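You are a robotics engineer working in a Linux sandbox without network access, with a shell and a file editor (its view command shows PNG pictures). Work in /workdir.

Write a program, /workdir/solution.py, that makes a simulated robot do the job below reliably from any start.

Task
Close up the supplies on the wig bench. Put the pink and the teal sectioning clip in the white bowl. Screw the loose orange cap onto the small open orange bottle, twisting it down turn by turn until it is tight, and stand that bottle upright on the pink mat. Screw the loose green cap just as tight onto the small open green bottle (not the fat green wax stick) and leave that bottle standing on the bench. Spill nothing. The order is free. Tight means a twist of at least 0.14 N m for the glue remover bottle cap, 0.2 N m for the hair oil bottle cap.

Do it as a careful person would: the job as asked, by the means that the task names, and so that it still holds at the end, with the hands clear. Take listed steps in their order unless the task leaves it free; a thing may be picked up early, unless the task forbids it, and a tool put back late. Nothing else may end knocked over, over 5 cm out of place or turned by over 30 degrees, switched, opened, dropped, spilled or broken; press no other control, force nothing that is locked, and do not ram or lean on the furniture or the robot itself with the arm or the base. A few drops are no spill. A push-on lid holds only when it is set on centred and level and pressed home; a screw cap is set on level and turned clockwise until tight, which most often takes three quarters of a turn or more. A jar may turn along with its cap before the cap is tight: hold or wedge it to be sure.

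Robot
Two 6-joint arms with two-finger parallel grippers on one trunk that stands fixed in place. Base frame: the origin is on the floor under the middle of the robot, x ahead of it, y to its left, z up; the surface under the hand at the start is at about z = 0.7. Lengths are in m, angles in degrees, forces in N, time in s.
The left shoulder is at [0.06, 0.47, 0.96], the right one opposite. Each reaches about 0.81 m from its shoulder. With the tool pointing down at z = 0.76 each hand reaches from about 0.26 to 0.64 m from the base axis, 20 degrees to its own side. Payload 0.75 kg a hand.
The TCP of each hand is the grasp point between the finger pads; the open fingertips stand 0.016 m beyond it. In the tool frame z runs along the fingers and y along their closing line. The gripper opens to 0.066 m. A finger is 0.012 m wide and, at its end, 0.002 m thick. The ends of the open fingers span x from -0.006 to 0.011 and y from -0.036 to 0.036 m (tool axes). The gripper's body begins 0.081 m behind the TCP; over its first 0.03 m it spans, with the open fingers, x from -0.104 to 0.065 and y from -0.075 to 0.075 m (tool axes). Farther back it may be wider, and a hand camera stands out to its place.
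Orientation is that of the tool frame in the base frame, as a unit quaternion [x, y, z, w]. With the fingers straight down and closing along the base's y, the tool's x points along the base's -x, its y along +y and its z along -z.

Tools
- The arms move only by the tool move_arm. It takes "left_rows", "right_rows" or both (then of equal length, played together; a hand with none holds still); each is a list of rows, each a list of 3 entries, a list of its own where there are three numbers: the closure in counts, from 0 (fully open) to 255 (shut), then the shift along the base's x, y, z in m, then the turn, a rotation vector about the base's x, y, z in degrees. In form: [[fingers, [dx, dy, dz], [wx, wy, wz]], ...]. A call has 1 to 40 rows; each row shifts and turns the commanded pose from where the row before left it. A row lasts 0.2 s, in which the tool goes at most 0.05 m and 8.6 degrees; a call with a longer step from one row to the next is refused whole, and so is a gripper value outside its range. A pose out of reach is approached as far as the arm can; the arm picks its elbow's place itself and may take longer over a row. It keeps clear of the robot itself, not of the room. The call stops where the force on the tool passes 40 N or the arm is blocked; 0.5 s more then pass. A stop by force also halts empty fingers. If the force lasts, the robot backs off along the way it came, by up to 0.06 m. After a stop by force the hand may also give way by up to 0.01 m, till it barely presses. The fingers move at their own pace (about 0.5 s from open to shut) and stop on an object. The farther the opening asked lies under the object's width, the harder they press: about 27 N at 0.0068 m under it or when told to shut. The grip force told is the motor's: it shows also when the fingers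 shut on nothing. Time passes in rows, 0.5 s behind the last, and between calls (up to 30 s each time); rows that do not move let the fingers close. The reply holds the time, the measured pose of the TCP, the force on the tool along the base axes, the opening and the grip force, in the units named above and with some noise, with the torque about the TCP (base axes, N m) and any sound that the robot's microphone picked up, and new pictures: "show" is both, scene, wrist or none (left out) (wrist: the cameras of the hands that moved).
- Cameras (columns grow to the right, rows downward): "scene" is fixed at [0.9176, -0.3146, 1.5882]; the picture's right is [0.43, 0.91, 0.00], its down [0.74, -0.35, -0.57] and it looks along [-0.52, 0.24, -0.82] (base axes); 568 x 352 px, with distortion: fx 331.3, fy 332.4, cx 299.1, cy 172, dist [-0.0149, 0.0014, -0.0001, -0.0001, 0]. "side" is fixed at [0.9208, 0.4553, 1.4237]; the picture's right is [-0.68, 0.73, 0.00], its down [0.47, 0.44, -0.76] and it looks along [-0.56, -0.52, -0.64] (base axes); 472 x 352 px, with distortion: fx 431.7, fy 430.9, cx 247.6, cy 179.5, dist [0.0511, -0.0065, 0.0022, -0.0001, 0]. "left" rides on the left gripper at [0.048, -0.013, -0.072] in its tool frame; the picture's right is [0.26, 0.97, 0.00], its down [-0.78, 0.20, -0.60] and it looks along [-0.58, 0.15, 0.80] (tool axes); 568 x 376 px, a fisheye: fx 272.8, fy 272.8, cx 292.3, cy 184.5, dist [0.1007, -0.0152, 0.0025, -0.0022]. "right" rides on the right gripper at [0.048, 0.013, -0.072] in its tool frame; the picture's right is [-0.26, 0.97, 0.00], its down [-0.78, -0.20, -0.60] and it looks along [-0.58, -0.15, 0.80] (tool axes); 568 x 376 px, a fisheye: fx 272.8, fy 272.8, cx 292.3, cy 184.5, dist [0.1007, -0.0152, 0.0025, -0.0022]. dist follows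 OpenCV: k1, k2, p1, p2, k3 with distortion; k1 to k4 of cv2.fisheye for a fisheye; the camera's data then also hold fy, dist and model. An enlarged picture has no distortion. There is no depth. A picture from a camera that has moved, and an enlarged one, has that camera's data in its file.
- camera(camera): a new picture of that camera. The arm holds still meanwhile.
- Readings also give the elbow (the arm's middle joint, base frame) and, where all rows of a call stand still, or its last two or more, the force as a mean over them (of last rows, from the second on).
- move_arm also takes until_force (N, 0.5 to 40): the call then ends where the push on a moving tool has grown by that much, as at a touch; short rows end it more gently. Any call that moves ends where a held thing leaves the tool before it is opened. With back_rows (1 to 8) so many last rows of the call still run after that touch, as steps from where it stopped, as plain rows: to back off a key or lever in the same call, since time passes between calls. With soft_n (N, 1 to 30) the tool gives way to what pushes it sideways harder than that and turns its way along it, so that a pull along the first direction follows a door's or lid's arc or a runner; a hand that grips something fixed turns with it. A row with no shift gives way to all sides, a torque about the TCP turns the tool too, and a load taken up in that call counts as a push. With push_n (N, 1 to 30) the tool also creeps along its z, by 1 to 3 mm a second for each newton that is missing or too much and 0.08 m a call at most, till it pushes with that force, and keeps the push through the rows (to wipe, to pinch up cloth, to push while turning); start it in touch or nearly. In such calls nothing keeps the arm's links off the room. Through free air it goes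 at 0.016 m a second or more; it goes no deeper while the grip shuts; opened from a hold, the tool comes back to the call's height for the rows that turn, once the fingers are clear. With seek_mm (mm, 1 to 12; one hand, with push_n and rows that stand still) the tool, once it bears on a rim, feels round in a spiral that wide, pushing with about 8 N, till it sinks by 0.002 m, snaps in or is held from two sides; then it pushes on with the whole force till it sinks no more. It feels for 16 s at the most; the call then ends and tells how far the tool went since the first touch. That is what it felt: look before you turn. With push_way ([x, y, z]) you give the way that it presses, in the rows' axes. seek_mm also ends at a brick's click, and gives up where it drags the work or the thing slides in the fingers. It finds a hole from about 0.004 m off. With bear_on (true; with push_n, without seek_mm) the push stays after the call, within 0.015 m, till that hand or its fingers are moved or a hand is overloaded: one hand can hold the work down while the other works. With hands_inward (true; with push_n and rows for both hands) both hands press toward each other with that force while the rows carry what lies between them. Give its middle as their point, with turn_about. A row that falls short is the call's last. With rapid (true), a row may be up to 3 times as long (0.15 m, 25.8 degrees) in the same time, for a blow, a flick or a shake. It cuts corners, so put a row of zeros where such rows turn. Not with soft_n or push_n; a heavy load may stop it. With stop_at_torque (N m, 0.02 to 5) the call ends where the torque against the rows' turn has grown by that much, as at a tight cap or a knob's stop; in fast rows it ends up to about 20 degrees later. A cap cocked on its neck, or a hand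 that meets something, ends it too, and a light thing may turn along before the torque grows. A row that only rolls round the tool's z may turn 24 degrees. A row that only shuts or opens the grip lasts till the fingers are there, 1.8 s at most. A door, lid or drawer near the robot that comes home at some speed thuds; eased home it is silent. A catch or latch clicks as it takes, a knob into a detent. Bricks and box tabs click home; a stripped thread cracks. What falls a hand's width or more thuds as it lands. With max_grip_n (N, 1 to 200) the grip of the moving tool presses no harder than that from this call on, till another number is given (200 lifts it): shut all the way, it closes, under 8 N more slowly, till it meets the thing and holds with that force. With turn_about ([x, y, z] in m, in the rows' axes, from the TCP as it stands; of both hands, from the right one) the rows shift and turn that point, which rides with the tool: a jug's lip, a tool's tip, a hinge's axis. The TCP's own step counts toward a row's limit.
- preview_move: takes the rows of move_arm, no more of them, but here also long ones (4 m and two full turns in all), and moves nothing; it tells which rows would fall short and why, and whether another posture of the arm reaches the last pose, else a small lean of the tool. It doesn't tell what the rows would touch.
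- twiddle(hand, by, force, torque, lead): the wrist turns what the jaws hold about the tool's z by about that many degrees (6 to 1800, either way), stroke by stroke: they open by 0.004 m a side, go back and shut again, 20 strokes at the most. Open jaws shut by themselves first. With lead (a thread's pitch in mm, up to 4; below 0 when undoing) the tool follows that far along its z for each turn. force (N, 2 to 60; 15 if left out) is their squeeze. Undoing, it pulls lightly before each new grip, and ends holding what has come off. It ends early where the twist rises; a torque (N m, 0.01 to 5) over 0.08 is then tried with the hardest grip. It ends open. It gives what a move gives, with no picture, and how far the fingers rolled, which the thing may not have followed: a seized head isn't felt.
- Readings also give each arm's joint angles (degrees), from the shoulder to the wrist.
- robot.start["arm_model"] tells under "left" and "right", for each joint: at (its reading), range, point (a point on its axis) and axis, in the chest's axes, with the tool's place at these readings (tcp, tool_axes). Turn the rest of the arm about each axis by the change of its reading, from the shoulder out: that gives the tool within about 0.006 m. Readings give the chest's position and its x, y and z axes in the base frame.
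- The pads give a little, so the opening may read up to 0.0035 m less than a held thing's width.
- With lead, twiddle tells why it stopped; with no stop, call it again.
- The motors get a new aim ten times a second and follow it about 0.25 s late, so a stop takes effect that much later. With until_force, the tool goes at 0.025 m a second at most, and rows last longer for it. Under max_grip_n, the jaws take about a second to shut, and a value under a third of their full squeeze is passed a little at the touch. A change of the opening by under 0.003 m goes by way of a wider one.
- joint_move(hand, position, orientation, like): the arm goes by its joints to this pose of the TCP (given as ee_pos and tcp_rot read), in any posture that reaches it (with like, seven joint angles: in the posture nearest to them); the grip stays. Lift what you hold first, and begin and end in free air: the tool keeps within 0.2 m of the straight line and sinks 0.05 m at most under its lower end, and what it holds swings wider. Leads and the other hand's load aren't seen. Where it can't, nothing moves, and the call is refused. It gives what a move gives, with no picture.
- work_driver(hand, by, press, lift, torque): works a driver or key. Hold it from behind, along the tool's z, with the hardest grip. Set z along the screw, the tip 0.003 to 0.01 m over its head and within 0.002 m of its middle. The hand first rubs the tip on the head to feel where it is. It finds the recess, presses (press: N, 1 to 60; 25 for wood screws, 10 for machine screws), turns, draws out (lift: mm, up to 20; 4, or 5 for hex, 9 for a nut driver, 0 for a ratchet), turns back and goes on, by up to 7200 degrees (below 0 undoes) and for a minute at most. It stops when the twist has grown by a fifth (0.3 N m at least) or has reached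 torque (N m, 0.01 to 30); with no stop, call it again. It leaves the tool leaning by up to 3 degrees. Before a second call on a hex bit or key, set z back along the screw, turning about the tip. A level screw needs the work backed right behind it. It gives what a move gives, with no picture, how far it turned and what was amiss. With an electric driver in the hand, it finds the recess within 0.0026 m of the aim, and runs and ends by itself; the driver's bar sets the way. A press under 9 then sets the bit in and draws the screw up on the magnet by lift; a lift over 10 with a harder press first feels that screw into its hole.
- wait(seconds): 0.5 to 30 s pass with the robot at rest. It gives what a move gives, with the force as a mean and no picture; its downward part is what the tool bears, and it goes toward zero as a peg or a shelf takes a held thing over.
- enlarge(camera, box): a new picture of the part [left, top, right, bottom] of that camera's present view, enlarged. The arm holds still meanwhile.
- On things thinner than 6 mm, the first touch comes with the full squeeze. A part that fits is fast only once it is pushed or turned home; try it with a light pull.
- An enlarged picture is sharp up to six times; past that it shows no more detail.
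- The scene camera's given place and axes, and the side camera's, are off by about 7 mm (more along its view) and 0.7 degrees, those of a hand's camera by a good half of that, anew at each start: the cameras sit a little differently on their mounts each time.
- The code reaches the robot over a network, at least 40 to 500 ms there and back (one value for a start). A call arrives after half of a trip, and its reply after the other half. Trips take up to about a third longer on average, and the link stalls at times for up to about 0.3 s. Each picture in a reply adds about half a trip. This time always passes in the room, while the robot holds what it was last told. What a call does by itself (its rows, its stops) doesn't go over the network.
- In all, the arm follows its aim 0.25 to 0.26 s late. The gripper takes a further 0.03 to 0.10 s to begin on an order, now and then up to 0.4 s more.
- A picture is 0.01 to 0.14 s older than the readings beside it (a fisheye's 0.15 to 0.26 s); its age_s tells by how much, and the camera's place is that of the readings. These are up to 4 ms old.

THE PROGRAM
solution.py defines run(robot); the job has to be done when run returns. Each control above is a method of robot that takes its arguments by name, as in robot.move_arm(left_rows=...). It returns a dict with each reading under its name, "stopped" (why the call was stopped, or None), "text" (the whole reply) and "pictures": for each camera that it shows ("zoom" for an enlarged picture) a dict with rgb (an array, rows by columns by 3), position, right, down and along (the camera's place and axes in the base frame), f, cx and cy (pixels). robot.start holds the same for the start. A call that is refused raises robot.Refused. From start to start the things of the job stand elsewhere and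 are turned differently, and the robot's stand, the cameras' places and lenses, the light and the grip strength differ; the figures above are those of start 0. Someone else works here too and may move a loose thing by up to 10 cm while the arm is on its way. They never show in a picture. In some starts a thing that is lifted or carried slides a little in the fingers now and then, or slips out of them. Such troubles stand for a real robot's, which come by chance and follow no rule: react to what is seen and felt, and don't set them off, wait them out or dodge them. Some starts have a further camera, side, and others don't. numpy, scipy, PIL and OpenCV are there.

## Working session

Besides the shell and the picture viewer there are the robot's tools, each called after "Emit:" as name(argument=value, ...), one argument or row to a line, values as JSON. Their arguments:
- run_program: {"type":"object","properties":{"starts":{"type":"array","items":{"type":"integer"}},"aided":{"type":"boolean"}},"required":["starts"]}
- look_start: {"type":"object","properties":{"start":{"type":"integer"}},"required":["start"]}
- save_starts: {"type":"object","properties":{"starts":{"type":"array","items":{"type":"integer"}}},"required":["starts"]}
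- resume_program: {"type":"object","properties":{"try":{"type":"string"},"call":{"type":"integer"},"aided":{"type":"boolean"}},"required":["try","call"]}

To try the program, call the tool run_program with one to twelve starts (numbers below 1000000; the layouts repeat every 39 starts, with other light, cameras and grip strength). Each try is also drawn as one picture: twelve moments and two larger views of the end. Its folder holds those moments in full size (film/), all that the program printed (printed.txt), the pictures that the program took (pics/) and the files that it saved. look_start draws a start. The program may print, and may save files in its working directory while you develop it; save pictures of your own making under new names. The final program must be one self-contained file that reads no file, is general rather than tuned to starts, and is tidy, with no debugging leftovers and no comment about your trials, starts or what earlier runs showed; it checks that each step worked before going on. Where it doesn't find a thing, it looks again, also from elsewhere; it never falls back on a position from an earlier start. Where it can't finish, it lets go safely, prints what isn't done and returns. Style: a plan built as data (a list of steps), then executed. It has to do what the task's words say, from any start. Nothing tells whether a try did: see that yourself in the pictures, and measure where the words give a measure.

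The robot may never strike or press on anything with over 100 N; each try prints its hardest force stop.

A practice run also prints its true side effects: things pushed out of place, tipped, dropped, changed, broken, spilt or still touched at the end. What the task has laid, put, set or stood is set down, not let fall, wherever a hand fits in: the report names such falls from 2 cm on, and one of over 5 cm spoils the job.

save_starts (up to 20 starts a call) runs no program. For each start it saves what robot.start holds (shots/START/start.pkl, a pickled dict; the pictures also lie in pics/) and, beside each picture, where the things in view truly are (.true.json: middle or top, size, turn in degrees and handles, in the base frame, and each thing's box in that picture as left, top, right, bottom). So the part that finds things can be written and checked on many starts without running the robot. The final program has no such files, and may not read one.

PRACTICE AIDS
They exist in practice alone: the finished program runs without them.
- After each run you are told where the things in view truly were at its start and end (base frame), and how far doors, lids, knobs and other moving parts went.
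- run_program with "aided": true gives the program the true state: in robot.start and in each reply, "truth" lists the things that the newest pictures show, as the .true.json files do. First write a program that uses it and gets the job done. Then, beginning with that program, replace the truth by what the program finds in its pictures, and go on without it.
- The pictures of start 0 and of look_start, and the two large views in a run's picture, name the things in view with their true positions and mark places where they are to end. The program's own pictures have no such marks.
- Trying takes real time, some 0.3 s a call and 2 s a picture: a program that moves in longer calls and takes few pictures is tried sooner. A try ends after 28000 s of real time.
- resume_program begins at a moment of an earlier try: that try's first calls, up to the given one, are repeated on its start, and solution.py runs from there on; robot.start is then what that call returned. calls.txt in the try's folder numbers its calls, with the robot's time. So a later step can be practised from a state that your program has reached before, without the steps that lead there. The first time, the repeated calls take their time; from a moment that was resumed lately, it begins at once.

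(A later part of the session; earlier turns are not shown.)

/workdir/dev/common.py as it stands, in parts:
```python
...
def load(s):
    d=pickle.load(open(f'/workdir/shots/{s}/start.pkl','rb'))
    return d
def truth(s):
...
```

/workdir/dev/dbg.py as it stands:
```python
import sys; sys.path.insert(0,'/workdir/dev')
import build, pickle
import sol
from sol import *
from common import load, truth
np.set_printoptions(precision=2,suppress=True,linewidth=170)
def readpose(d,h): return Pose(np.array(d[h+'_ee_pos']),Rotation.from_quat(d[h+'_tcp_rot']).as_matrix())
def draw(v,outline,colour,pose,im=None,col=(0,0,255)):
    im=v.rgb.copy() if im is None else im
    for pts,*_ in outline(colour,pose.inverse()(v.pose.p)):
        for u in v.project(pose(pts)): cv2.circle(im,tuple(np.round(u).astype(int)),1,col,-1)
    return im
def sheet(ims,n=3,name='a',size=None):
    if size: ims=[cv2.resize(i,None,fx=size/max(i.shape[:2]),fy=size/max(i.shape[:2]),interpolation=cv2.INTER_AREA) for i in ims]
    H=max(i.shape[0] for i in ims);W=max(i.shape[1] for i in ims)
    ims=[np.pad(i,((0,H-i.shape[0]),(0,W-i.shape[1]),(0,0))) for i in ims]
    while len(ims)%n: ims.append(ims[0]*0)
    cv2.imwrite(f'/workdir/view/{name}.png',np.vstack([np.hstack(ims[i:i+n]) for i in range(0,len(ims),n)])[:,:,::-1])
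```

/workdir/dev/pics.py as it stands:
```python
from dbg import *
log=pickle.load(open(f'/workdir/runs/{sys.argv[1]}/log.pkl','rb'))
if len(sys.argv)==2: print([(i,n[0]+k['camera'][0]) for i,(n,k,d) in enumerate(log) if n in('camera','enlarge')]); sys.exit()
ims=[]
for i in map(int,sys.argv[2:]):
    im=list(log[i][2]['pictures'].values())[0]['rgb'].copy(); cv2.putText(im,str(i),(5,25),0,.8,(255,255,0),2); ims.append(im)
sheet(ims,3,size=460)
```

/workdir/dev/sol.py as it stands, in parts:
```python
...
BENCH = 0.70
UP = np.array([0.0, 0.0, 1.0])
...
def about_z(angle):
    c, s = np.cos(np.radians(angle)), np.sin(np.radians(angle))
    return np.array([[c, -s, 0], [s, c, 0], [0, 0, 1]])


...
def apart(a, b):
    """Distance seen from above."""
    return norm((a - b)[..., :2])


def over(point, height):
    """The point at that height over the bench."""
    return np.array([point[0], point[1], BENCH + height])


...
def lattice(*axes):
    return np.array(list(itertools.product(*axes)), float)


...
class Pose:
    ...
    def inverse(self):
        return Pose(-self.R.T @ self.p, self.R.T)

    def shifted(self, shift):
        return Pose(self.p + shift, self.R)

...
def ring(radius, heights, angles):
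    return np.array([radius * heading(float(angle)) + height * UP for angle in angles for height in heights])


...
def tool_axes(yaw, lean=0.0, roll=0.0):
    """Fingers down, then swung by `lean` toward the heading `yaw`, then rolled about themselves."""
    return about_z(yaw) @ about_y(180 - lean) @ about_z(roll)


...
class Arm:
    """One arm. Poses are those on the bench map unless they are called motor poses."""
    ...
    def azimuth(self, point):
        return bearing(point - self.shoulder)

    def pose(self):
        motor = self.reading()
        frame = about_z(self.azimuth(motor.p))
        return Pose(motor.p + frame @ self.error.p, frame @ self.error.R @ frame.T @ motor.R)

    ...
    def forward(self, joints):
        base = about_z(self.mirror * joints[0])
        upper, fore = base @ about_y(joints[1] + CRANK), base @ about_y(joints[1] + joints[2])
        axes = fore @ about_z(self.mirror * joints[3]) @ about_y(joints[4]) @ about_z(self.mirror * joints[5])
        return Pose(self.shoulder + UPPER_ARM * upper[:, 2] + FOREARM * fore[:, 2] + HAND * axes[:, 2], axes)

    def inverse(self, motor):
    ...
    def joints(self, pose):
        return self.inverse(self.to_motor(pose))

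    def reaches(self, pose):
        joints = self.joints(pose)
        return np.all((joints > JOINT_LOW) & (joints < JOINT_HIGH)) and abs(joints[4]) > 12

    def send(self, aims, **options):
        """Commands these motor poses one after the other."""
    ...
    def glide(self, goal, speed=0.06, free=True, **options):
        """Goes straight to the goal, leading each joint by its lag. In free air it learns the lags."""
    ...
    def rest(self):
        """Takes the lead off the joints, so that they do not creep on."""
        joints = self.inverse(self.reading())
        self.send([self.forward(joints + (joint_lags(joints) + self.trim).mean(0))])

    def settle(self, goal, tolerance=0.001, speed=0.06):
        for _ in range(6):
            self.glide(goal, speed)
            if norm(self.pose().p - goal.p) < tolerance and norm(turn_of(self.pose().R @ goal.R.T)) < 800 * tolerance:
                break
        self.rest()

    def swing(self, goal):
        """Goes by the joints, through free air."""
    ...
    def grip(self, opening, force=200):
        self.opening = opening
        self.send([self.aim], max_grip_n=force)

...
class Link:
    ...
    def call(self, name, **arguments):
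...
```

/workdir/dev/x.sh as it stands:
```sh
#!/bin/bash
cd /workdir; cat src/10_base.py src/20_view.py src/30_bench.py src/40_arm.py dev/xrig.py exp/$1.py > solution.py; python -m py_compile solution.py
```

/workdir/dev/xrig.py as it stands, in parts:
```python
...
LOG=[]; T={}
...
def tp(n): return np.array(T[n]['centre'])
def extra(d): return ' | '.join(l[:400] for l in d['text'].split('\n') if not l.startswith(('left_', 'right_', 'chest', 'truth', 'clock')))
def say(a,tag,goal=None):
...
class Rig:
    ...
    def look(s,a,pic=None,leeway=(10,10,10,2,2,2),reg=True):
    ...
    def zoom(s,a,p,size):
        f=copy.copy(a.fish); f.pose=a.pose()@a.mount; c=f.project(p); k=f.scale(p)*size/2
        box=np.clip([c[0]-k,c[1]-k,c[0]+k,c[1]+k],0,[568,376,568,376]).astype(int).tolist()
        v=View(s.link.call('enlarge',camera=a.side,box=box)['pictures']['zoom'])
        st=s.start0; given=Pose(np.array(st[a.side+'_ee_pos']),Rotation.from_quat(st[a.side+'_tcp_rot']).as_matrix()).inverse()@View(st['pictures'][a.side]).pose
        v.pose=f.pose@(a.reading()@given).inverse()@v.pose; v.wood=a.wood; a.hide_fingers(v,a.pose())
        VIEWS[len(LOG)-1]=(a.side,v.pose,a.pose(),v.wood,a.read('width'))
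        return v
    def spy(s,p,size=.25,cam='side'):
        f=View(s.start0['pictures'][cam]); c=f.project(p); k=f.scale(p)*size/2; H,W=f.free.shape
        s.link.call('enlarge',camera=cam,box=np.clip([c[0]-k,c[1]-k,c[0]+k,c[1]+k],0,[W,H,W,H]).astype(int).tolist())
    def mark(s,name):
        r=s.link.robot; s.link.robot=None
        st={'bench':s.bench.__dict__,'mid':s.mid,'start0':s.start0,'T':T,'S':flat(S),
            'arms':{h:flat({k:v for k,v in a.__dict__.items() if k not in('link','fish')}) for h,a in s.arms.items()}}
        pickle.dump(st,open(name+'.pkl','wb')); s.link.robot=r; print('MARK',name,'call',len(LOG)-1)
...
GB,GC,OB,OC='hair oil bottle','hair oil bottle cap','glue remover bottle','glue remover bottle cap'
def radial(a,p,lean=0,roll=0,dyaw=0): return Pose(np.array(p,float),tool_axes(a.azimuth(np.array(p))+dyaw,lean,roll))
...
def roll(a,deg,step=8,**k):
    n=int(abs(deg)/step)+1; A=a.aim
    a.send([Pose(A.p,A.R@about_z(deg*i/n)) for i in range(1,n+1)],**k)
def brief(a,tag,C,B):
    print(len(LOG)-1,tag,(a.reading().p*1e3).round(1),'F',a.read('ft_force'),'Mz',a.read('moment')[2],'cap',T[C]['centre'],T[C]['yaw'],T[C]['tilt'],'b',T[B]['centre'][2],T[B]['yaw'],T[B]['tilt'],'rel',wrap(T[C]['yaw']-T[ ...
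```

```bash
cd /workdir/dev
cat > t_station.py <<'EOF'
from dbg import *
from scipy.spatial import cKDTree
def spheres(w):
    f=np.array([[.003,.001,.011,.006],[.003,.004,0,.008],[.002,.008,-.015,.013],[0,.013,-.032,.018],[-.003,.02,-.055,.026]])+[0,w/2,0,0]
    return np.r_[f,f*[1,-1,1,1],[[.048,.01,-.08,.022],[.048,-.01,-.08,.022],[0,.055,-.1,.025],[0,-.055,-.1,.025],[0,.02,-.1,.03],[0,-.02,-.1,.03],[0,0,-.14,.04],[0,0,-.2,.04]]]
class L: pass
for s in range(39):
    d=load(s);T=truth(s); l=L(); l.readings=d; A={h:Arm(l,h) for h in('left','right')}
    c=lambda n: over(T[n]['centre'],0)
    m=T['heat mat']; M=Pose(np.array(m['top']),about_z(m['yaw']-82))
    bowl=c('tint bowl')+np.r_[ring(.065,[.057],range(0,360,10)),ring(.05,[.02,.057],range(0,360,10)),ring(.02,[.02,.057],range(0,360,30))]
    bot={n:c(n)+ring(.017,np.arange(0,.1,.015),range(0,360,45)) for n in('glue remover bottle','hair oil bottle')}
    plat=lattice([.17],np.arange(-.6,.6,.01),[.8,.83])
    wax=M([.03,.45,0])+ring(.025,np.arange(0,.13,.015),range(0,360,45))
    out=[]
    feas=[]
    for p in lattice(np.arange(.22,.54,.02),np.arange(-.22,.23,.02),[BENCH]):
        for tw,ho in(('left','right'),('right','left')):
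            if apart(p,A[tw].shoulder)>.58 or apart(p,A[ho].shoulder)>.72 or apart(p,c('tint bowl'))<.095: continue
            for dy in range(-45,46,15):
                R=tool_axes(A[ho].azimuth(p)+dy,80); G=Pose(over(p,.058)-.008*R[:,2],R)
                if A[ho].reaches(G) : feas.append((p,tw,dy,G))
    S=spheres(.05)
    for other in ([],[bot['hair oil bottle']],[bot['glue remover bottle']]):
        tr=cKDTree(np.concatenate([bowl,plat,wax]+other))
        ok={(tuple(p),tw) for p,tw,dy,G in feas if (tr.query(G(S[:,:3]))[0]-S[:,3]).min()>.015}
        out.append((sum(t=='left' for p,t in ok),sum(t=='right' for p,t in ok)))
    print(s,'bowl',c('tint bowl')[:2],'or',c('glue remover bottle')[:2],'gr',c('hair oil bottle')[:2],'mat',M.p[:2],m['yaw'],out)
EOF
python t_station.py
```

```text
0 bowl [ 0.27 -0.04] or [0.53 0.07] gr [0.45 0.01] mat [ 0.63 -0.17] 82.0 [(8, 21), (0, 8), (7, 21)]
1 bowl [ 0.26 -0.09] or [0.49 0.22] gr [0.51 0.07] mat [ 0.63 -0.12] 82.0 [(19, 53), (16, 53), (19, 53)]
2 bowl [0.24 0.12] or [0.48 0.28] gr [0.4  0.05] mat [ 0.58 -0.12] 82.0 [(73, 50), (42, 8), (73, 50)]
3 bowl [0.25 0.07] or [0.45 0.27] gr [0.47 0.04] mat [ 0.63 -0.12] 82.0 [(46, 20), (32, 1), (46, 20)]
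4 bowl [ 0.3  -0.34] or [ 0.55 -0.23] gr [ 0.55 -0.35] mat [ 0.68 -0.47] 82.0 [(117, 123), (117, 123), (117, 123)]
5 bowl [0.26 0.  ] or [0.54 0.26] gr [0.48 0.05] mat [ 0.63 -0.12] 82.0 [(14, 14), (6, 0), (14, 14)]
6 bowl [ 0.26 -0.01] or [0.54 0.21] gr [0.52 0.05] mat [ 0.63 -0.12] 82.0 [(12, 14), (10, 9), (12, 14)]
7 bowl [0.28 0.06] or [0.33 0.32] gr [0.48 0.18] mat [0.67 0.22] 127.0 [(25, 4), (25, 2), (25, 4)]
8 bowl [ 0.32 -0.41] or [ 0.6  -0.18] gr [ 0.53 -0.4 ] mat [ 0.68 -0.57] 82.0 [(123, 123), (123, 123), (123, 123)]
9 bowl [0.27 0.03] or [0.53 0.25] gr [0.45 0.09] mat [ 0.63 -0.12] 82.0 [(11, 7), (7, 0), (11, 7)]
10 bowl [0.33 0.01] or [0.53 0.22] gr [0.46 0.04] mat [ 0.63 -0.12] 82.0 [(4, 1), (4, 1), (4, 1)]
11 bowl [0.3 0. ] or [0.48 0.14] gr [0.51 0.07] mat [ 0.63 -0.12] 82.0 [(2, 0), (1, 0), (2, 0)]
12 bowl [ 0.26 -0.01] or [0.44 0.16] gr [ 0.45 -0.01] mat [ 0.63 -0.12] 82.0 [(13, 14), (0, 0), (13, 5)]
13 bowl [0.26 0.1 ] or [0.47 0.23] gr [0.47 0.03] mat [ 0.63 -0.12] 82.0 [(57, 20), (40, 1), (57, 18)]
14 bowl [ 0.4  -0.38] or [ 0.57 -0.21] gr [ 0.57 -0.36] mat [ 0.68 -0.57] 82.0 [(123, 123), (123, 123), (123, 123)]
15 bowl [ 0.25 -0.08] or [0.46 0.14] gr [ 0.45 -0.06] mat [ 0.63 -0.17] 82.0 [(20, 50), (2, 31), (19, 46)]
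16 bowl [ 0.37 -0.13] or [ 0.54 -0.15] gr [ 0.5  -0.29] mat [ 0.5  -0.46] 37.0 [(35, 57), (35, 57), (35, 57)]
17 bowl [0.28 0.02] or [0.56 0.23] gr [0.47 0.07] mat [ 0.63 -0.12] 82.0 [(9, 5), (4, 0), (9, 5)]
18 bowl [0.27 0.02] or [0.51 0.19] gr [0.51 0.07] mat [ 0.63 -0.12] 82.0 [(12, 7), (9, 0), (12, 5)]
19 bowl [0.31 0.05] or [0.5  0.19] gr [0.46 0.05] mat [ 0.63 -0.12] 82.0 [(11, 0), (9, 0), (11, 0)]
20 bowl [ 0.25 -0.01] or [0.49 0.12] gr [0.48 0.04] mat [ 0.63 -0.12] 82.0 [(16, 18), (3, 2), (16, 15)]
21 bowl [ 0.37 -0.01] or [0.54 0.15] gr [0.51 0.07] mat [ 0.63 -0.12] 82.0 [(7, 10), (7, 10), (7, 10)]
22 bowl [0.31 0.07] or [0.54 0.23] gr [0.46 0.01] mat [ 0.63 -0.12] 82.0 [(26, 0), (20, 0), (26, 0)]
23 bowl [ 0.25 -0.03] or [0.54 0.13] gr [0.47 0.  ] mat [ 0.63 -0.17] 82.0 [(15, 21), (1, 4), (15, 21)]
24 bowl [ 0.34 -0.14] or [ 0.65 -0.16] gr [ 0.45 -0.26] mat [ 0.5  -0.46] 37.0 [(30, 61), (30, 61), (30, 61)]
25 bowl [0.32 0.01] or [0.48 0.27] gr [0.49 0.07] mat [ 0.63 -0.12] 82.0 [(3, 1), (3, 1), (3, 1)]
26 bowl [0.3  0.06] or [0.44 0.12] gr [0.46 0.03] mat [ 0.58 -0.17] 82.0 [(20, 1), (14, 0), (20, 0)]
27 bowl [ 0.28 -0.05] or [0.49 0.22] gr [0.41 0.01] mat [ 0.58 -0.17] 82.0 [(5, 18), (0, 7), (5, 18)]
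28 bowl [ 0.24 -0.06] or [0.52 0.14] gr [0.45 0.01] mat [ 0.63 -0.17] 82.0 [(20, 43), (0, 21), (20, 43)]
29 bowl [0.25 0.07] or [0.5  0.23] gr [0.52 0.03] mat [ 0.63 -0.12] 82.0 [(46, 20), (45, 16), (46, 20)]
30 bowl [ 0.28 -0.02] or [0.41 0.03] gr [ 0.43 -0.12] mat [ 0.58 -0.22] 82.0 [(5, 9), (0, 9), (0, 2)]
31 bowl [ 0.37 -0.04] or [0.45 0.08] gr [0.52 0.01] mat [ 0.63 -0.17] 82.0 [(4, 17), (4, 17), (4, 17)]
32 bowl [0.37 0.09] or [0.32 0.34] gr [0.45 0.21] mat [0.67 0.22] 127.0 [(36, 16), (36, 16), (36, 16)]
33 bowl [ 0.29 -0.05] or [0.48 0.18] gr [ 0.47 -0.01] mat [ 0.63 -0.12] 82.0 [(2, 14), (0, 7), (2, 12)]
34 bowl [0.31 0.07] or [0.52 0.17] gr [0.45 0.03] mat [ 0.63 -0.12] 82.0 [(19, 0), (15, 0), (19, 0)]
35 bowl [0.29 0.07] or [0.52 0.14] gr [0.49 0.05] mat [ 0.63 -0.12] 82.0 [(25, 2), (20, 0), (25, 2)]
36 bowl [ 0.3  -0.01] or [0.47 0.12] gr [ 0.43 -0.1 ] mat [ 0.58 -0.22] 82.0 [(0, 3), (0, 2), (0, 2)]
37 bowl [0.28 0.11] or [0.53 0.25] gr [0.53 0.04] mat [ 0.63 -0.12] 82.0 [(50, 13), (49, 6), (50, 13)]
38 bowl [0.28 0.01] or [0.54 0.16] gr [0.46 0.03] mat [ 0.63 -0.12] 82.0 [(8, 6), (1, 0), (8, 6)]
```

```bash
cd /workdir && sed -i "s/if not l.startswith(('left_', 'right_', 'chest', 'truth', 'clock')))/if not l.startswith(('left_', 'right_', 'chest', 'truth', 'clock')) and 'allow a turn' not in l)/" dev/xrig.py && cat > exp/e3.py <<'EOF'
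RESUME='/workdir/runs/006_start0/m1.pkl'
def body(g,l,r):
    G=S['G']
    l.glide(G.shifted(UP*-.012),.015,free=False); brief(l,'seat',OC,OB)
    l.rest(); l.send([l.aim.shifted(-.022*UP)]); brief(l,'push',OC,OB)
    roll(l,150); brief(l,'roll',OC,OB)
    for k in range(2):
        l.glide(l.pose().shifted(UP*.003),free=False); l.rest(); brief(l,'rest',OC,OB)
        l.grip(.05); brief(l,'open',OC,OB); roll(l,-300); brief(l,'back',OC,OB); l.grip(0); brief(l,'shut',OC,OB)
        if k==0: g.mark('m2')
        l.send([l.aim.shifted(-.012*UP*i) for i in range(1,4+k)]); brief(l,'push',OC,OB)
        for i in range(10):
            roll(l,30); brief(l,'roll',OC,OB)
EOF
dev/x.sh e3
```

```text
(no output)
```

Emit:
resume_program(
  try="006_start0",
  call=128,
  aided=true,
)

```text
start 0: the program ran to its end; ended at 217 s after 36 calls; force stops 0; side effects: glue remover tipped; glue remover/cap is still touched; picture: runs/009_start0/film.png
truly, at the start (base frame, m): sectioning clip middle [0.275, 0.185, 0.705], turned 26.0 degrees; tint bowl middle [0.267, -0.042, 0.729], turned -1.0 degrees; sectioning clip middle [0.384, -0.232, 0.705], turned 88.0 degrees; glue remover bottle middle [0.525, 0.075, 0.746], turned 12.0 degrees; heat mat top [0.63, -0.17, 0.703], turned 82.0 degrees; hair oil bottle middle [0.445, 0.014, 0.746], turned 90.0 degrees; pink clip jaw middle [0.275, 0.185, 0.712], turned to -0.0 degrees (shut 0.0, open 28.0); teal clip jaw middle [0.384, -0.233, 0.712], turned to -0.0 degrees (shut 0.0, open 28.0); black clip jaw middle [0.518, 0.31, 0.712], turned to -0.0 degrees (shut 0.0, open 28.0); sectioning clip middle [0.519, 0.31, 0.705], turned -1.0 degrees; wax stick cap middle [0.66, 0.28, 0.806], turned -78.0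 degrees; hot comb cord middle [0.47, -0.325, 0.717]; glue remover bottle cap middle [0.59, 0.13, 0.708], turned -90.0 degrees; green hair wax stick middle [0.66, 0.28, 0.758], turned -78.0 degrees; hair oil bottle cap middle [0.58, 0.05, 0.708], turned -90.0 degrees; hot comb dial middle [0.501, -0.375, 0.732], turned to 0.0 degrees (shut 0.0, open 240.0)
truly, at the end (base frame, m): sectioning clip middle [0.275, 0.185, 0.705], turned 26.0 degrees; tint bowl middle [0.267, -0.042, 0.729], turned -1.0 degrees; sectioning clip middle [0.384, -0.232, 0.705], turned 88.0 degrees; glue remover bottle middle [0.463, 0.076, 0.736], turned -112.0 degrees; heat mat top [0.63, -0.17, 0.703], turned 82.0 degrees; hair oil bottle middle [0.413, 0.023, 0.746], turned 121.0 degrees; glue remover bottle cap middle [0.499, 0.071, 0.756], turned -107.0 degrees; hair oil bottle cap middle [0.583, 0.047, 0.708], turned -88.0 degrees; black clip jaw middle [0.518, 0.31, 0.712], turned to -0.0 degrees (shut 0.0, open 28.0); sectioning clip middle [0.519, 0.31, 0.705], turned -1.0 degrees; pink clip jaw middle [0.275, 0.185, 0.712], turned to -0.0 degrees (shut 0.0, open 28.0); green hair wax stick middle [0.66, 0.28, 0.758], turned -78.0 degrees; wax stick cap middle [0.66, 0.28, 0.806], turned -78.0 degrees; green wax stick twist base middle [0.66, 0.28, 0.706], turned to -0.0 degrees (shut 0.0, open 540.0); silicone heat mat middle [0.63, -0.17, 0.701], turned 82.0 degrees; teal clip jaw middle [0.384, -0.233, 0.712], turned to -0.0 degrees (shut 0.0, open 28.0)
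truly, parts that move: pink clip jaw turns from 0 (shut) to 28 (open) degrees: -0 at the start, -0 to -0 on the way, -0 at the end; teal clip jaw turns from 0 (shut) to 28 (open) degrees: -0 at the start, -0 to -0 on the way, -0 at the end; black clip jaw turns from 0 (shut) to 28 (open) degrees: -0 at the start, -0 to -0 on the way, -0 at the end; hot comb dial turns from 0 (shut) to 240 (open) degrees: 0 at the start, 0 to 0 on the way, 0 at the end; green wax stick twist base turns from 0 (shut) to 540 (open) degrees: -0 at the start, -0 to -0 on the way, -0 at the end
 0.789] -9.0 13 b 0.748 -70.0 12 rel 61.0 
15 roll [492.6  74.7 800.6] F [ 2.7 -1.6 18.6] Mz 0.17 cap [0.492, 0.079, 0.789] -40.0 12 b 0.748 -71.0 12 rel 31.0 
16 roll [493.   74.9 800.4] F [ 4.6 -2.1 18.4] Mz 0.16 cap [0.493, 0.08, 0.789] -70.0 12 b 0.748 -83.0 12 rel 13.0 
17 roll [492.1  73.3 800.1] F [-15.   13.9  15.5] Mz 0.05 cap [0.494, 0.078, 0.789] -100.0 11 b 0.748 -112.0 11 rel 12.0 
18 roll [490.9  72.  800.2] F [-7.7  5.7 17.3] Mz 0.1 cap [0.494, 0.076, 0.789] -130.0 10 b 0.748 -141.0 10 rel 11.0 
19 roll [490.8  70.8 799.9] F [  9.8 -11.   17.7] Mz 0.13 cap [0.494, 0.074, 0.789] -160.0 8 b 0.747 -170.0 8 rel 10.0 
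20 roll [490.4  70.3 799.7] F [-3.1  2.1 18.1] Mz 0.13 cap [0.494, 0.072, 0.789] 171.0 5 b 0.747 160.0 5 rel 11.0 
22 rest [491.6  71.9 804.4] F [ 0.6 -1.1 -1.9] Mz 0.05 cap [0.495, 0.074, 0.793] 170.0 4 b 0.751 160.0 4 rel 10.0 
23 open [491.7  71.9 804.6] F [-5.2  4.5 -3.5] Mz 0.03 cap [0.492, 0.068, 0.789] 170.0 0 b 0.746 159.0 0 rel 11.0 
24 back [492.3  72.6 804.9] F [-11.1  11.   -1.9] Mz -0.01 cap [0.492, 0.068, 0.789] 170.0 0 b 0.746 159.0 0 rel 11.0 
25 shut [492.5  72.6 805.1] F [ 2.1 -2.  -0.8] Mz 0.02 cap [0.496, 0.069, 0.789] 170.0 2 b 0.747 159.0 2 rel 11.0 
26 push [499.7  56.9 803.6] F [ 2.8 -5.6 21.7] Mz -0.1 cap [0.504, 0.054, 0.789] 173.0 8 b 0.747 163.0 8 rel 10.0 
27 roll [499.9  53.8 803.7] F [ 11.8 -14.5  26.8] Mz 0.17 cap [0.501, 0.05, 0.789] 145.0 11 b 0.748 135.0 11 rel 10.0 
28 roll [497.9  52.4 803.2] F [-10.    5.3  19. ] Mz 0.04 cap [0.497, 0.05, 0.788] 115.0 16 b 0.748 106.0 16 rel 9.0 
29 roll [494.5  63.4 776.9] F [ 4.1 -3.8  5.6] Mz 0.04 cap [0.493, 0.065, 0.761] 101.0 56 b 0.738 95.0 56 rel 6.0 
30 roll [494.9  70.3 770.8] F [-16.8  16.4   4.8] Mz 0.14 cap [0.494, 0.073, 0.755] 73.0 61 b 0.735 68.0 62 rel 5.0 
31 roll [495.   69.8 769.9] F [-7.5  7.4  4.2] Mz 0.09 cap [0.495, 0.075, 0.754] 43.0 62 b 0.735 38.0 62 rel 5.0 
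32 roll [495.4  70.1 769.8] F [-4.4  3.7  4.2] Mz 0.03 cap [0.497, 0.076, 0.754] 13.0 62 b 0.735 8.0 62 rel 5.0 
33 roll [495.5  70.  769.9] F [-14.4  14.3   3.7] Mz 0.12 cap [0.499, 0.076, 0.755] -16.0 62 b 0.735 -22.0 62 rel 6.0 
34 roll [495.5  69.7 770.3] F [-14.1  15.1   4.7] Mz 0.12 cap [0.5, 0.075, 0.756] -46.0 61 b 0.735 -52.0 61 rel 6.0 
35 roll [495.2  69.1 770.3] F [-11.6  10.1   5.7] Mz 0.08 cap [0.5, 0.073, 0.756] -77.0 61 b 0.735 -82.0 61 rel 5.0 
36 roll [493.9  69.  770.3] F [-16.2  15.2   5.1] Mz 0.02 cap [0.499, 0.071, 0.756] -107.0 61 b 0.736 -112.0 61 rel 5.0
```

```bash
cd /workdir && head -22 runs/009_start0/printed.txt
```

```text
1 seat [476.9  85.4 799.3] F [-19.9  17.9   3.7] Mz 0.0 cap [0.476, 0.089, 0.792] -99.0 0 b 0.747 3.0 0 rel -102.0 
3 push [482.1  81.  799.2] F [ 8.9 -8.7 12.7] Mz 0.05 cap [0.481, 0.085, 0.791] -99.0 0 b 0.746 3.0 0 rel -102.0 
4 roll [480.8  79.9 798. ] F [-18.2  15.3   9.2] Mz 0.1 cap [0.483, 0.082, 0.791] 112.0 3 b 0.747 -21.0 3 rel 133.0 
6 rest [482.5  81.4 801.6] F [ 2.9 -3.1 -1.1] Mz 0.02 cap [0.484, 0.084, 0.794] 112.0 3 b 0.75 -22.0 3 rel 134.0 
7 open [482.7  81.5 801.7] F [-0.5 -0.1 -0.6] Mz 0.04 cap [0.489, 0.082, 0.79] 112.0 0 b 0.746 -22.0 0 rel 134.0 
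8 back [482.7  80.8 802.6] F [ 4.4 -3.7 -1.8] Mz -0.01 cap [0.489, 0.082, 0.79] 112.0 0 b 0.746 -22.0 0 rel 134.0 
9 shut [482.8  80.9 802.6] F [ 8.7 -7.9  0.7] Mz 0.02 cap [0.484, 0.081, 0.791] 112.0 3 b 0.747 -22.0 3 rel 134.0 
MARK m2 call 9
10 push [490.4  72.8 801.4] F [  9.9 -11.7  20.3] Mz -0.03 cap [0.492, 0.073, 0.79] 111.0 5 b 0.747 -22.0 5 rel 133.0 
11 roll [488.7  70.2 801.5] F [ 6.2 -8.2 19.5] Mz 0.08 cap [0.489, 0.07, 0.79] 82.0 7 b 0.747 -34.0 7 rel 116.0 
12 roll [487.9  69.7 801.3] F [-11.9   9.3  15.8] Mz 0.12 cap [0.487, 0.07, 0.79] 53.0 10 b 0.748 -49.0 10 rel 102.0 
13 roll [488.1  69.9 801.1] F [-9.1  6.3 22. ] Mz 0.13 cap [0.487, 0.072, 0.79] 22.0 12 b 0.748 -63.0 12 rel 85.0 
14 roll [490.3  72.1 800.8] F [-1.8  0.9 16.8] Mz 0.11 cap [0.489, 0.075, 0.789] -9.0 13 b 0.748 -70.0 12 rel 61.0 
15 roll [492.6  74.7 800.6] F [ 2.7 -1.6 18.6] Mz 0.17 cap [0.492, 0.079, 0.789] -40.0 12 b 0.748 -71.0 12 rel 31.0 
16 roll [493.   74.9 800.4] F [ 4.6 -2.1 18.4] Mz 0.16 cap [0.493, 0.08, 0.789] -70.0 12 b 0.748 -83.0 12 rel 13.0 
17 roll [492.1  73.3 800.1] F [-15.   13.9  15.5] Mz 0.05 cap [0.494, 0.078, 0.789] -100.0 11 b 0.748 -112.0 11 rel 12.0 
18 roll [490.9  72.  800.2] F [-7.7  5.7 17.3] Mz 0.1 cap [0.494, 0.076, 0.789] -130.0 10 b 0.748 -141.0 10 rel 11.0 
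19 roll [490.8  70.8 799.9] F [  9.8 -11.   17.7] Mz 0.13 cap [0.494, 0.074, 0.789] -160.0 8 b 0.747 -170.0 8 rel 10.0 
20 roll [490.4  70.3 799.7] F [-3.1  2.1 18.1] Mz 0.13 cap [0.494, 0.072, 0.789] 171.0 5 b 0.747 160.0 5 rel 11.0 
22 rest [491.6  71.9 804.4] F [ 0.6 -1.1 -1.9] Mz 0.05 cap [0.495, 0.074, 0.793] 170.0 4 b 0.751 160.0 4 rel 10.0 
23 open [491.7  71.9 804.6] F [-5.2  4.5 -3.5] Mz 0.03 cap [0.492, 0.068, 0.789] 170.0 0 b 0.746 159.0 0 rel 11.0 
24 back [492.3  72.6 804.9] F [-11.1  11.   -1.9] Mz -0.01 cap [0.492, 0.068, 0.789] 170.0 0 b 0.746 159.0 0 rel 11.0 
```

```bash
cd /workdir && cat > exp/e4.py <<'EOF'
def body(g,l,r):
    for a in (l,r): a.error=Pose(np.zeros(3),np.eye(3))
    c=np.array([.42,.06,.88]); az=r.azimuth(c)
    l.swing(radial(l,[.40,.25,1.03])); l.grip(.034); r.grip(.034)
    for ph in (10,20,30):
        R=tool_axes(az,90-ph); H=Pose(c-.008*R[:,2],R)
        if ph==10: r.swing(H)
        r.settle(H,.002)
        Tw=Pose(c+.12*UP,tool_axes(az)); print(ph,r.joints(H),l.joints(Tw))
        if ph==10: l.swing(Tw); l.settle(Tw,.002)
        print('aims',l.aim.p-c,r.aim.p-H.p)
        for ro in (0,45,90,-45,-90,-135,-180):
            rows=[[120,[0,0,0],[0,0,ro]]]+[[120,[0,0,-.005],[0,0,0]]]*24
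            d=g.link.call('preview_move',left_rows=rows); print(ph,ro,extra(d)[:230])
        g.spy(c+.05*UP,.4)
EOF
dev/x.sh e4
```

```text
(no output)
```

Emit:
run_program(
  starts=[0],
  aided=true,
)

```text
start 0: the program ran to its end; ended at 29 s after 41 calls; force stops 0; side effects: none; picture: runs/010_start0/film.png
truly, at the start (base frame, m): sectioning clip middle [0.275, 0.185, 0.705], turned 26.0 degrees; tint bowl middle [0.267, -0.042, 0.729], turned -1.0 degrees; sectioning clip middle [0.384, -0.232, 0.705], turned 88.0 degrees; glue remover bottle middle [0.525, 0.075, 0.746], turned 12.0 degrees; heat mat top [0.63, -0.17, 0.703], turned 82.0 degrees; hair oil bottle middle [0.445, 0.014, 0.746], turned 90.0 degrees; pink clip jaw middle [0.275, 0.185, 0.712], turned to -0.0 degrees (shut 0.0, open 28.0); teal clip jaw middle [0.384, -0.233, 0.712], turned to -0.0 degrees (shut 0.0, open 28.0); black clip jaw middle [0.518, 0.31, 0.712], turned to -0.0 degrees (shut 0.0, open 28.0); sectioning clip middle [0.519, 0.31, 0.705], turned -1.0 degrees; wax stick cap middle [0.66, 0.28, 0.806], turned -78.0 degrees; hot comb cord middle [0.47, -0.325, 0.717]; glue remover bottle cap middle [0.59, 0.13, 0.708], turned -90.0 degrees; green hair wax stick middle [0.66, 0.28, 0.758], turned -78.0 degrees; hair oil bottle cap middle [0.58, 0.05, 0.708], turned -90.0 degrees; hot comb dial middle [0.501, -0.375, 0.732], turned to 0.0 degrees (shut 0.0, open 240.0)
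truly, at the end (base frame, m): sectioning clip middle [0.275, 0.185, 0.705], turned 26.0 degrees; tint bowl middle [0.267, -0.042, 0.729], turned -1.0 degrees; sectioning clip middle [0.384, -0.232, 0.705], turned 88.0 degrees; glue remover bottle middle [0.525, 0.075, 0.746], turned 12.0 degrees; heat mat top [0.63, -0.17, 0.703], turned 82.0 degrees; hair oil bottle middle [0.445, 0.014, 0.746], turned 90.0 degrees; hair oil bottle cap middle [0.58, 0.05, 0.708], turned -90.0 degrees; glue remover bottle cap middle [0.59, 0.13, 0.708], turned -90.0 degrees; pink clip jaw middle [0.275, 0.185, 0.712], turned to -0.0 degrees (shut 0.0, open 28.0); black clip jaw middle [0.518, 0.31, 0.712], turned to -0.0 degrees (shut 0.0, open 28.0); sectioning clip middle [0.519, 0.31, 0.705], turned -1.0 degrees; teal clip jaw middle [0.384, -0.233, 0.712], turned to -0.0 degrees (shut 0.0, open 28.0); wax stick cap middle [0.66, 0.28, 0.806], turned -78.0 degrees; green hair wax stick middle [0.66, 0.28, 0.758], turned -78.0 degrees; silicone heat mat middle [0.63, -0.17, 0.701], turned 82.0 degrees; green wax stick twist base middle [0.66, 0.28, 0.706], turned to -0.0 degrees (shut 0.0, open 540.0)
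truly, parts that move: pink clip jaw turns from 0 (shut) to 28 (open) degrees: -0 at the start, -0 to -0 on the way, -0 at the end; teal clip jaw turns from 0 (shut) to 28 (open) degrees: -0 at the start, -0 to -0 on the way, -0 at the end; black clip jaw turns from 0 (shut) to 28 (open) degrees: -0 at the start, -0 to -0 on the way, -0 at the end; hot comb dial turns from 0 (shut) to 240 (open) degrees: 0 at the start, 0 to 0 on the way, 0 at the end; green wax stick twist base turns from 0 (shut) to 540 (open) degrees: -0 at the start, -0 to -0 on the way, -0 at the end
-1.9  0.7  2.4]
mount right [-0.  -1.8  2.8] 1.0
4 look r 0.63 [-2.6 11.7  7.1] [ 0.9 -0.1 -0.6]
10 [ 55.8139  41.3931  98.5456  -0.     -39.9387   0.    ] [ 48.7153  44.7897  31.9555  -0.     103.2548 104.5292]
aims [-0.0002  0.0005  0.1366] [0.0004 0.0019 0.0198]
10 0 every row is in reach
10 45 every row is in reach
10 90 left hand would fall short: row 1, 2, 3, 4, 5, 6, 7, 8, 9, 10, 11, 12, 13, 14, 15, 16, 17, 18, 19, 20, 21, 22, 23, 24, 25 (row 1: joint 6 at its end (1 is at the shoulder); short by 0.002 m and 19.0 degrees; another posture of the
10 -45 every row is in reach
10 -90 every row is in reach
10 -135 every row is in reach
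10 -180 left hand would fall short: row 1 (row 1: the arm is stretched; short by 0.002 m and 30.0 degrees; another posture of the arm reaches the last pose)
20 [ 55.8139  37.7775  96.539    0.     -24.3165  -0.    ] [ 48.7153  44.7897  31.9555  -0.     103.2548 104.5292]
aims [-0.0002  0.0005  0.1366] [0.0023 0.0017 0.0196]
20 0 every row is in reach
20 45 every row is in reach
20 90 left hand would fall short: row 1, 2, 3, 4, 5, 6, 7, 8, 9, 10, 11, 12, 13, 14, 15, 16, 17, 18, 19, 20, 21, 22, 23, 24, 25 (row 1: joint 6 at its end (1 is at the shoulder); short by 0.002 m and 19.0 degrees; another posture of the
20 -45 every row is in reach
20 -90 every row is in reach
20 -135 every row is in reach
20 -180 left hand would fall short: row 1 (row 1: the arm is stretched; short by 0.002 m and 30.0 degrees; another posture of the arm reaches the last pose)
30 [55.8139 35.8812 92.0215  0.     -7.9027 -0.    ] [ 48.7153  44.7897  31.9555  -0.     103.2548 104.5292]
aims [-0.0002  0.0005  0.1366] [0.0022 0.0028 0.0192]
30 0 every row is in reach
30 45 left hand would fall short: row 25 (row 25: the arm would meet the other arm; short by 0.003 m and 0.0 degrees; no clear posture reaches the last pose from here; it does with the tool turned by [-8.0, -12.0, 0.0] degrees about the
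30 90 left hand would fall short: row 1, 2, 3, 4, 5, 6, 7, 8, 9, 10, 11, 12, 13, 14, 15, 16, 17, 18, 19, 20, 21, 22, 23, 24, 25 (row 1: joint 6 at its end (1 is at the shoulder); short by 0.002 m and 19.0 degrees; no clear posture reach
30 -45 every row is in reach
30 -90 every row is in reach
30 -135 every row is in reach
30 -180 left hand would fall short: row 1, 24, 25 (row 1: the arm is stretched; short by 0.002 m and 30.0 degrees; no clear posture reaches the last pose from here; it does with the tool turned by [-15.0, -3.0, 0.0] degrees about the base
```

```bash
cd /workdir/dev; python pics.py 010_start0; python pics.py 010_start0 $(python - <<'EOF'
import pickle
log=pickle.load(open('/workdir/runs/010_start0/log.pkl','rb'))
print(*[i for i,(n,k,d) in enumerate(log) if n=='enlarge'][-3:])
EOF
)
```

```text
[(1, 'es'), (2, 'es'), (3, 'es'), (4, 'es'), (21, 'es'), (31, 'es'), (41, 'es')]
```

View /workdir/view/a.png

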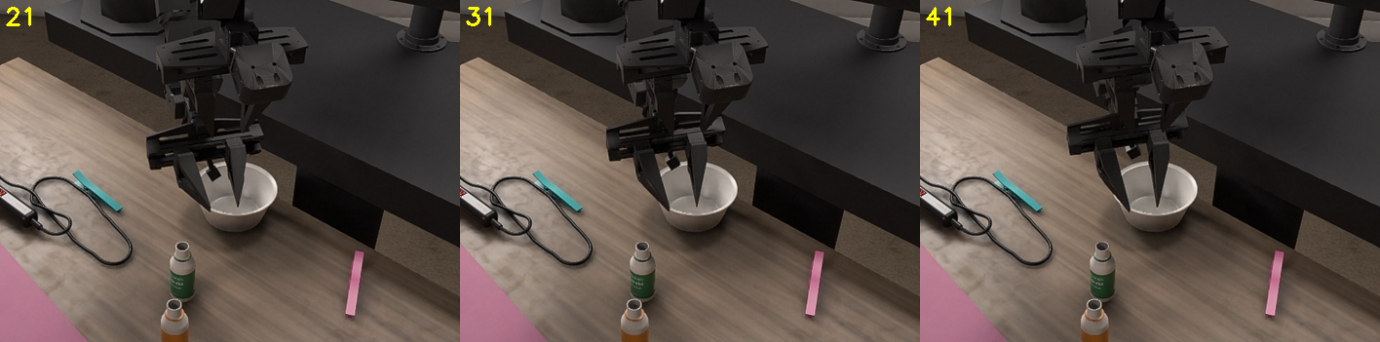

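```bash
cd /workdir && cat > exp/e5.py <<'EOF'
def body(g,l,r):
    G=radial(l,[.45,.2,.82]); l.swing(G.shifted(UP*.05)); l.glide(G)
    for i in range(3): l.send([l.aim])
    l.rest()
    for j,st in ((2,.25),(4,.2),(1,.4)):
        for sg,n in ((1,7),(-1,12),(1,4)):
            for i in range(n):
                q=l.inverse(l.aim); q[j]+=sg*st; l.send([l.forward(q)])
    print('ramps',len(LOG))
    for sp in (.06,.015):
      for d in ([0,0,.02],[0,0,-.02],[.008,-.006,0],[-.008,.006,0]):
        l.glide(l.pose().shifted(np.array(d)),sp,free=False); l.send([l.aim]); l.send([l.aim]*5)
    c=np.array([.275,.185,.7])+[-.01,.01,0]
    l.glide(G.shifted(UP*.05))
    for yaw in (-64,26):
        l.swing(Pose(over(c,.07),tool_axes(yaw,15))); l.rest(); g.look(l); g.zoom(l,over(c,.01),.14)
    b=tp('tint bowl')+[-.01,.01,0]
    l.glide(l.pose().shifted(UP*.08))
    for lean in (-20,15):
        l.swing(radial(l,over(b,.12),lean)); l.rest(); g.look(l); g.zoom(l,over(b,.04),.18)
    g.spy(tp('tint bowl'),.2); g.mark('m')
EOF
dev/x.sh e5
```

```text
(no output)
```

Emit:
run_program(
  starts=[0],
  aided=true,
)

```text
start 0: the program ran to its end; ended at 133 s after 122 calls; force stops 0; side effects: none; picture: runs/011_start0/film.png
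truly, at the start (base frame, m): sectioning clip middle [0.275, 0.185, 0.705], turned 26.0 degrees; tint bowl middle [0.267, -0.042, 0.729], turned -1.0 degrees; sectioning clip middle [0.384, -0.232, 0.705], turned 88.0 degrees; glue remover bottle middle [0.525, 0.075, 0.746], turned 12.0 degrees; heat mat top [0.63, -0.17, 0.703], turned 82.0 degrees; hair oil bottle middle [0.445, 0.014, 0.746], turned 90.0 degrees; pink clip jaw middle [0.275, 0.185, 0.712], turned to -0.0 degrees (shut 0.0, open 28.0); teal clip jaw middle [0.384, -0.233, 0.712], turned to -0.0 degrees (shut 0.0, open 28.0); black clip jaw middle [0.518, 0.31, 0.712], turned to -0.0 degrees (shut 0.0, open 28.0); sectioning clip middle [0.519, 0.31, 0.705], turned -1.0 degrees; wax stick cap middle [0.66, 0.28, 0.806], turned -78.0 degrees; hot comb cord middle [0.47, -0.325, 0.717]; glue remover bottle cap middle [0.59, 0.13, 0.708], turned -90.0 degrees; green hair wax stick middle [0.66, 0.28, 0.758], turned -78.0 degrees; hair oil bottle cap middle [0.58, 0.05, 0.708], turned -90.0 degrees; hot comb dial middle [0.501, -0.375, 0.732], turned to 0.0 degrees (shut 0.0, open 240.0)
truly, at the end (base frame, m): sectioning clip middle [0.273, 0.096, 0.705], turned 43.0 degrees; tint bowl middle [0.267, -0.042, 0.729], turned -1.0 degrees; sectioning clip middle [0.384, -0.232, 0.705], turned 88.0 degrees; glue remover bottle middle [0.525, 0.075, 0.746], turned 12.0 degrees; heat mat top [0.63, -0.17, 0.703], turned 82.0 degrees; hair oil bottle middle [0.445, 0.014, 0.746], turned 90.0 degrees; pink clip jaw middle [0.273, 0.096, 0.712], turned to -0.0 degrees (shut 0.0, open 28.0); teal clip jaw middle [0.384, -0.233, 0.712], turned to -0.0 degrees (shut 0.0, open 28.0); hair oil bottle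 cap middle [0.58, 0.05, 0.708], turned -90.0 degrees; hot comb cord middle [0.47, -0.325, 0.717]; glue remover bottle cap middle [0.59, 0.13, 0.708], turned -90.0 degrees; silicone heat mat middle [0.63, -0.17, 0.701], turned 82.0 degrees; hot comb dial middle [0.501, -0.375, 0.732], turned to 0.0 degrees (shut 0.0, open 240.0); electric hot comb middle [0.507, -0.393, 0.716], turned -90.0 degrees; sectioning clip middle [0.519, 0.31, 0.705], turned -1.0 degrees; black clip jaw middle [0.518, 0.31, 0.712], turned to -0.0 degrees (shut 0.0, open 28.0)
truly, parts that move: pink clip jaw turns from 0 (shut) to 28 (open) degrees: -0 at the start, -0 to -0 on the way, -0 at the end; teal clip jaw turns from 0 (shut) to 28 (open) degrees: -0 at the start, -0 to -0 on the way, -0 at the end; black clip jaw turns from 0 (shut) to 28 (open) degrees: -0 at the start, -0 to -0 on the way, -0 at the end; hot comb dial turns from 0 (shut) to 240 (open) degrees: 0 at the start, 0 to 0 on the way, 0 at the end; green wax stick twist base turns from 0 (shut) to 540 (open) degrees: -0 at the start, -0 to -0 on the way, -0 at the end
mount left [ 1.1  0.6 -2.4] 0.9
4 look l 0.64 [-17.6  -3.    9.4] [-1.9  0.7  2.4]
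mount right [-0.  -1.8  2.8] 1.0
4 look r 0.63 [-2.6 11.7  7.1] [ 0.9 -0.1 -0.6]
ramps 80
107 look l 0.58 [-19.4  -2.1   2.6] [-1.3  0.4  3.9]
111 look l 0.70 [-21.4  -3.6   3.3] [-0.9  0.2  3.8]
116 look l 0.44 [-13.2  -7.7   3.2] [-1.5  0.7  2.5]
120 look l 0.30 [-14.   -4.7   0.6] [-1.9  0.5  3.2]
MARK m call 122
```

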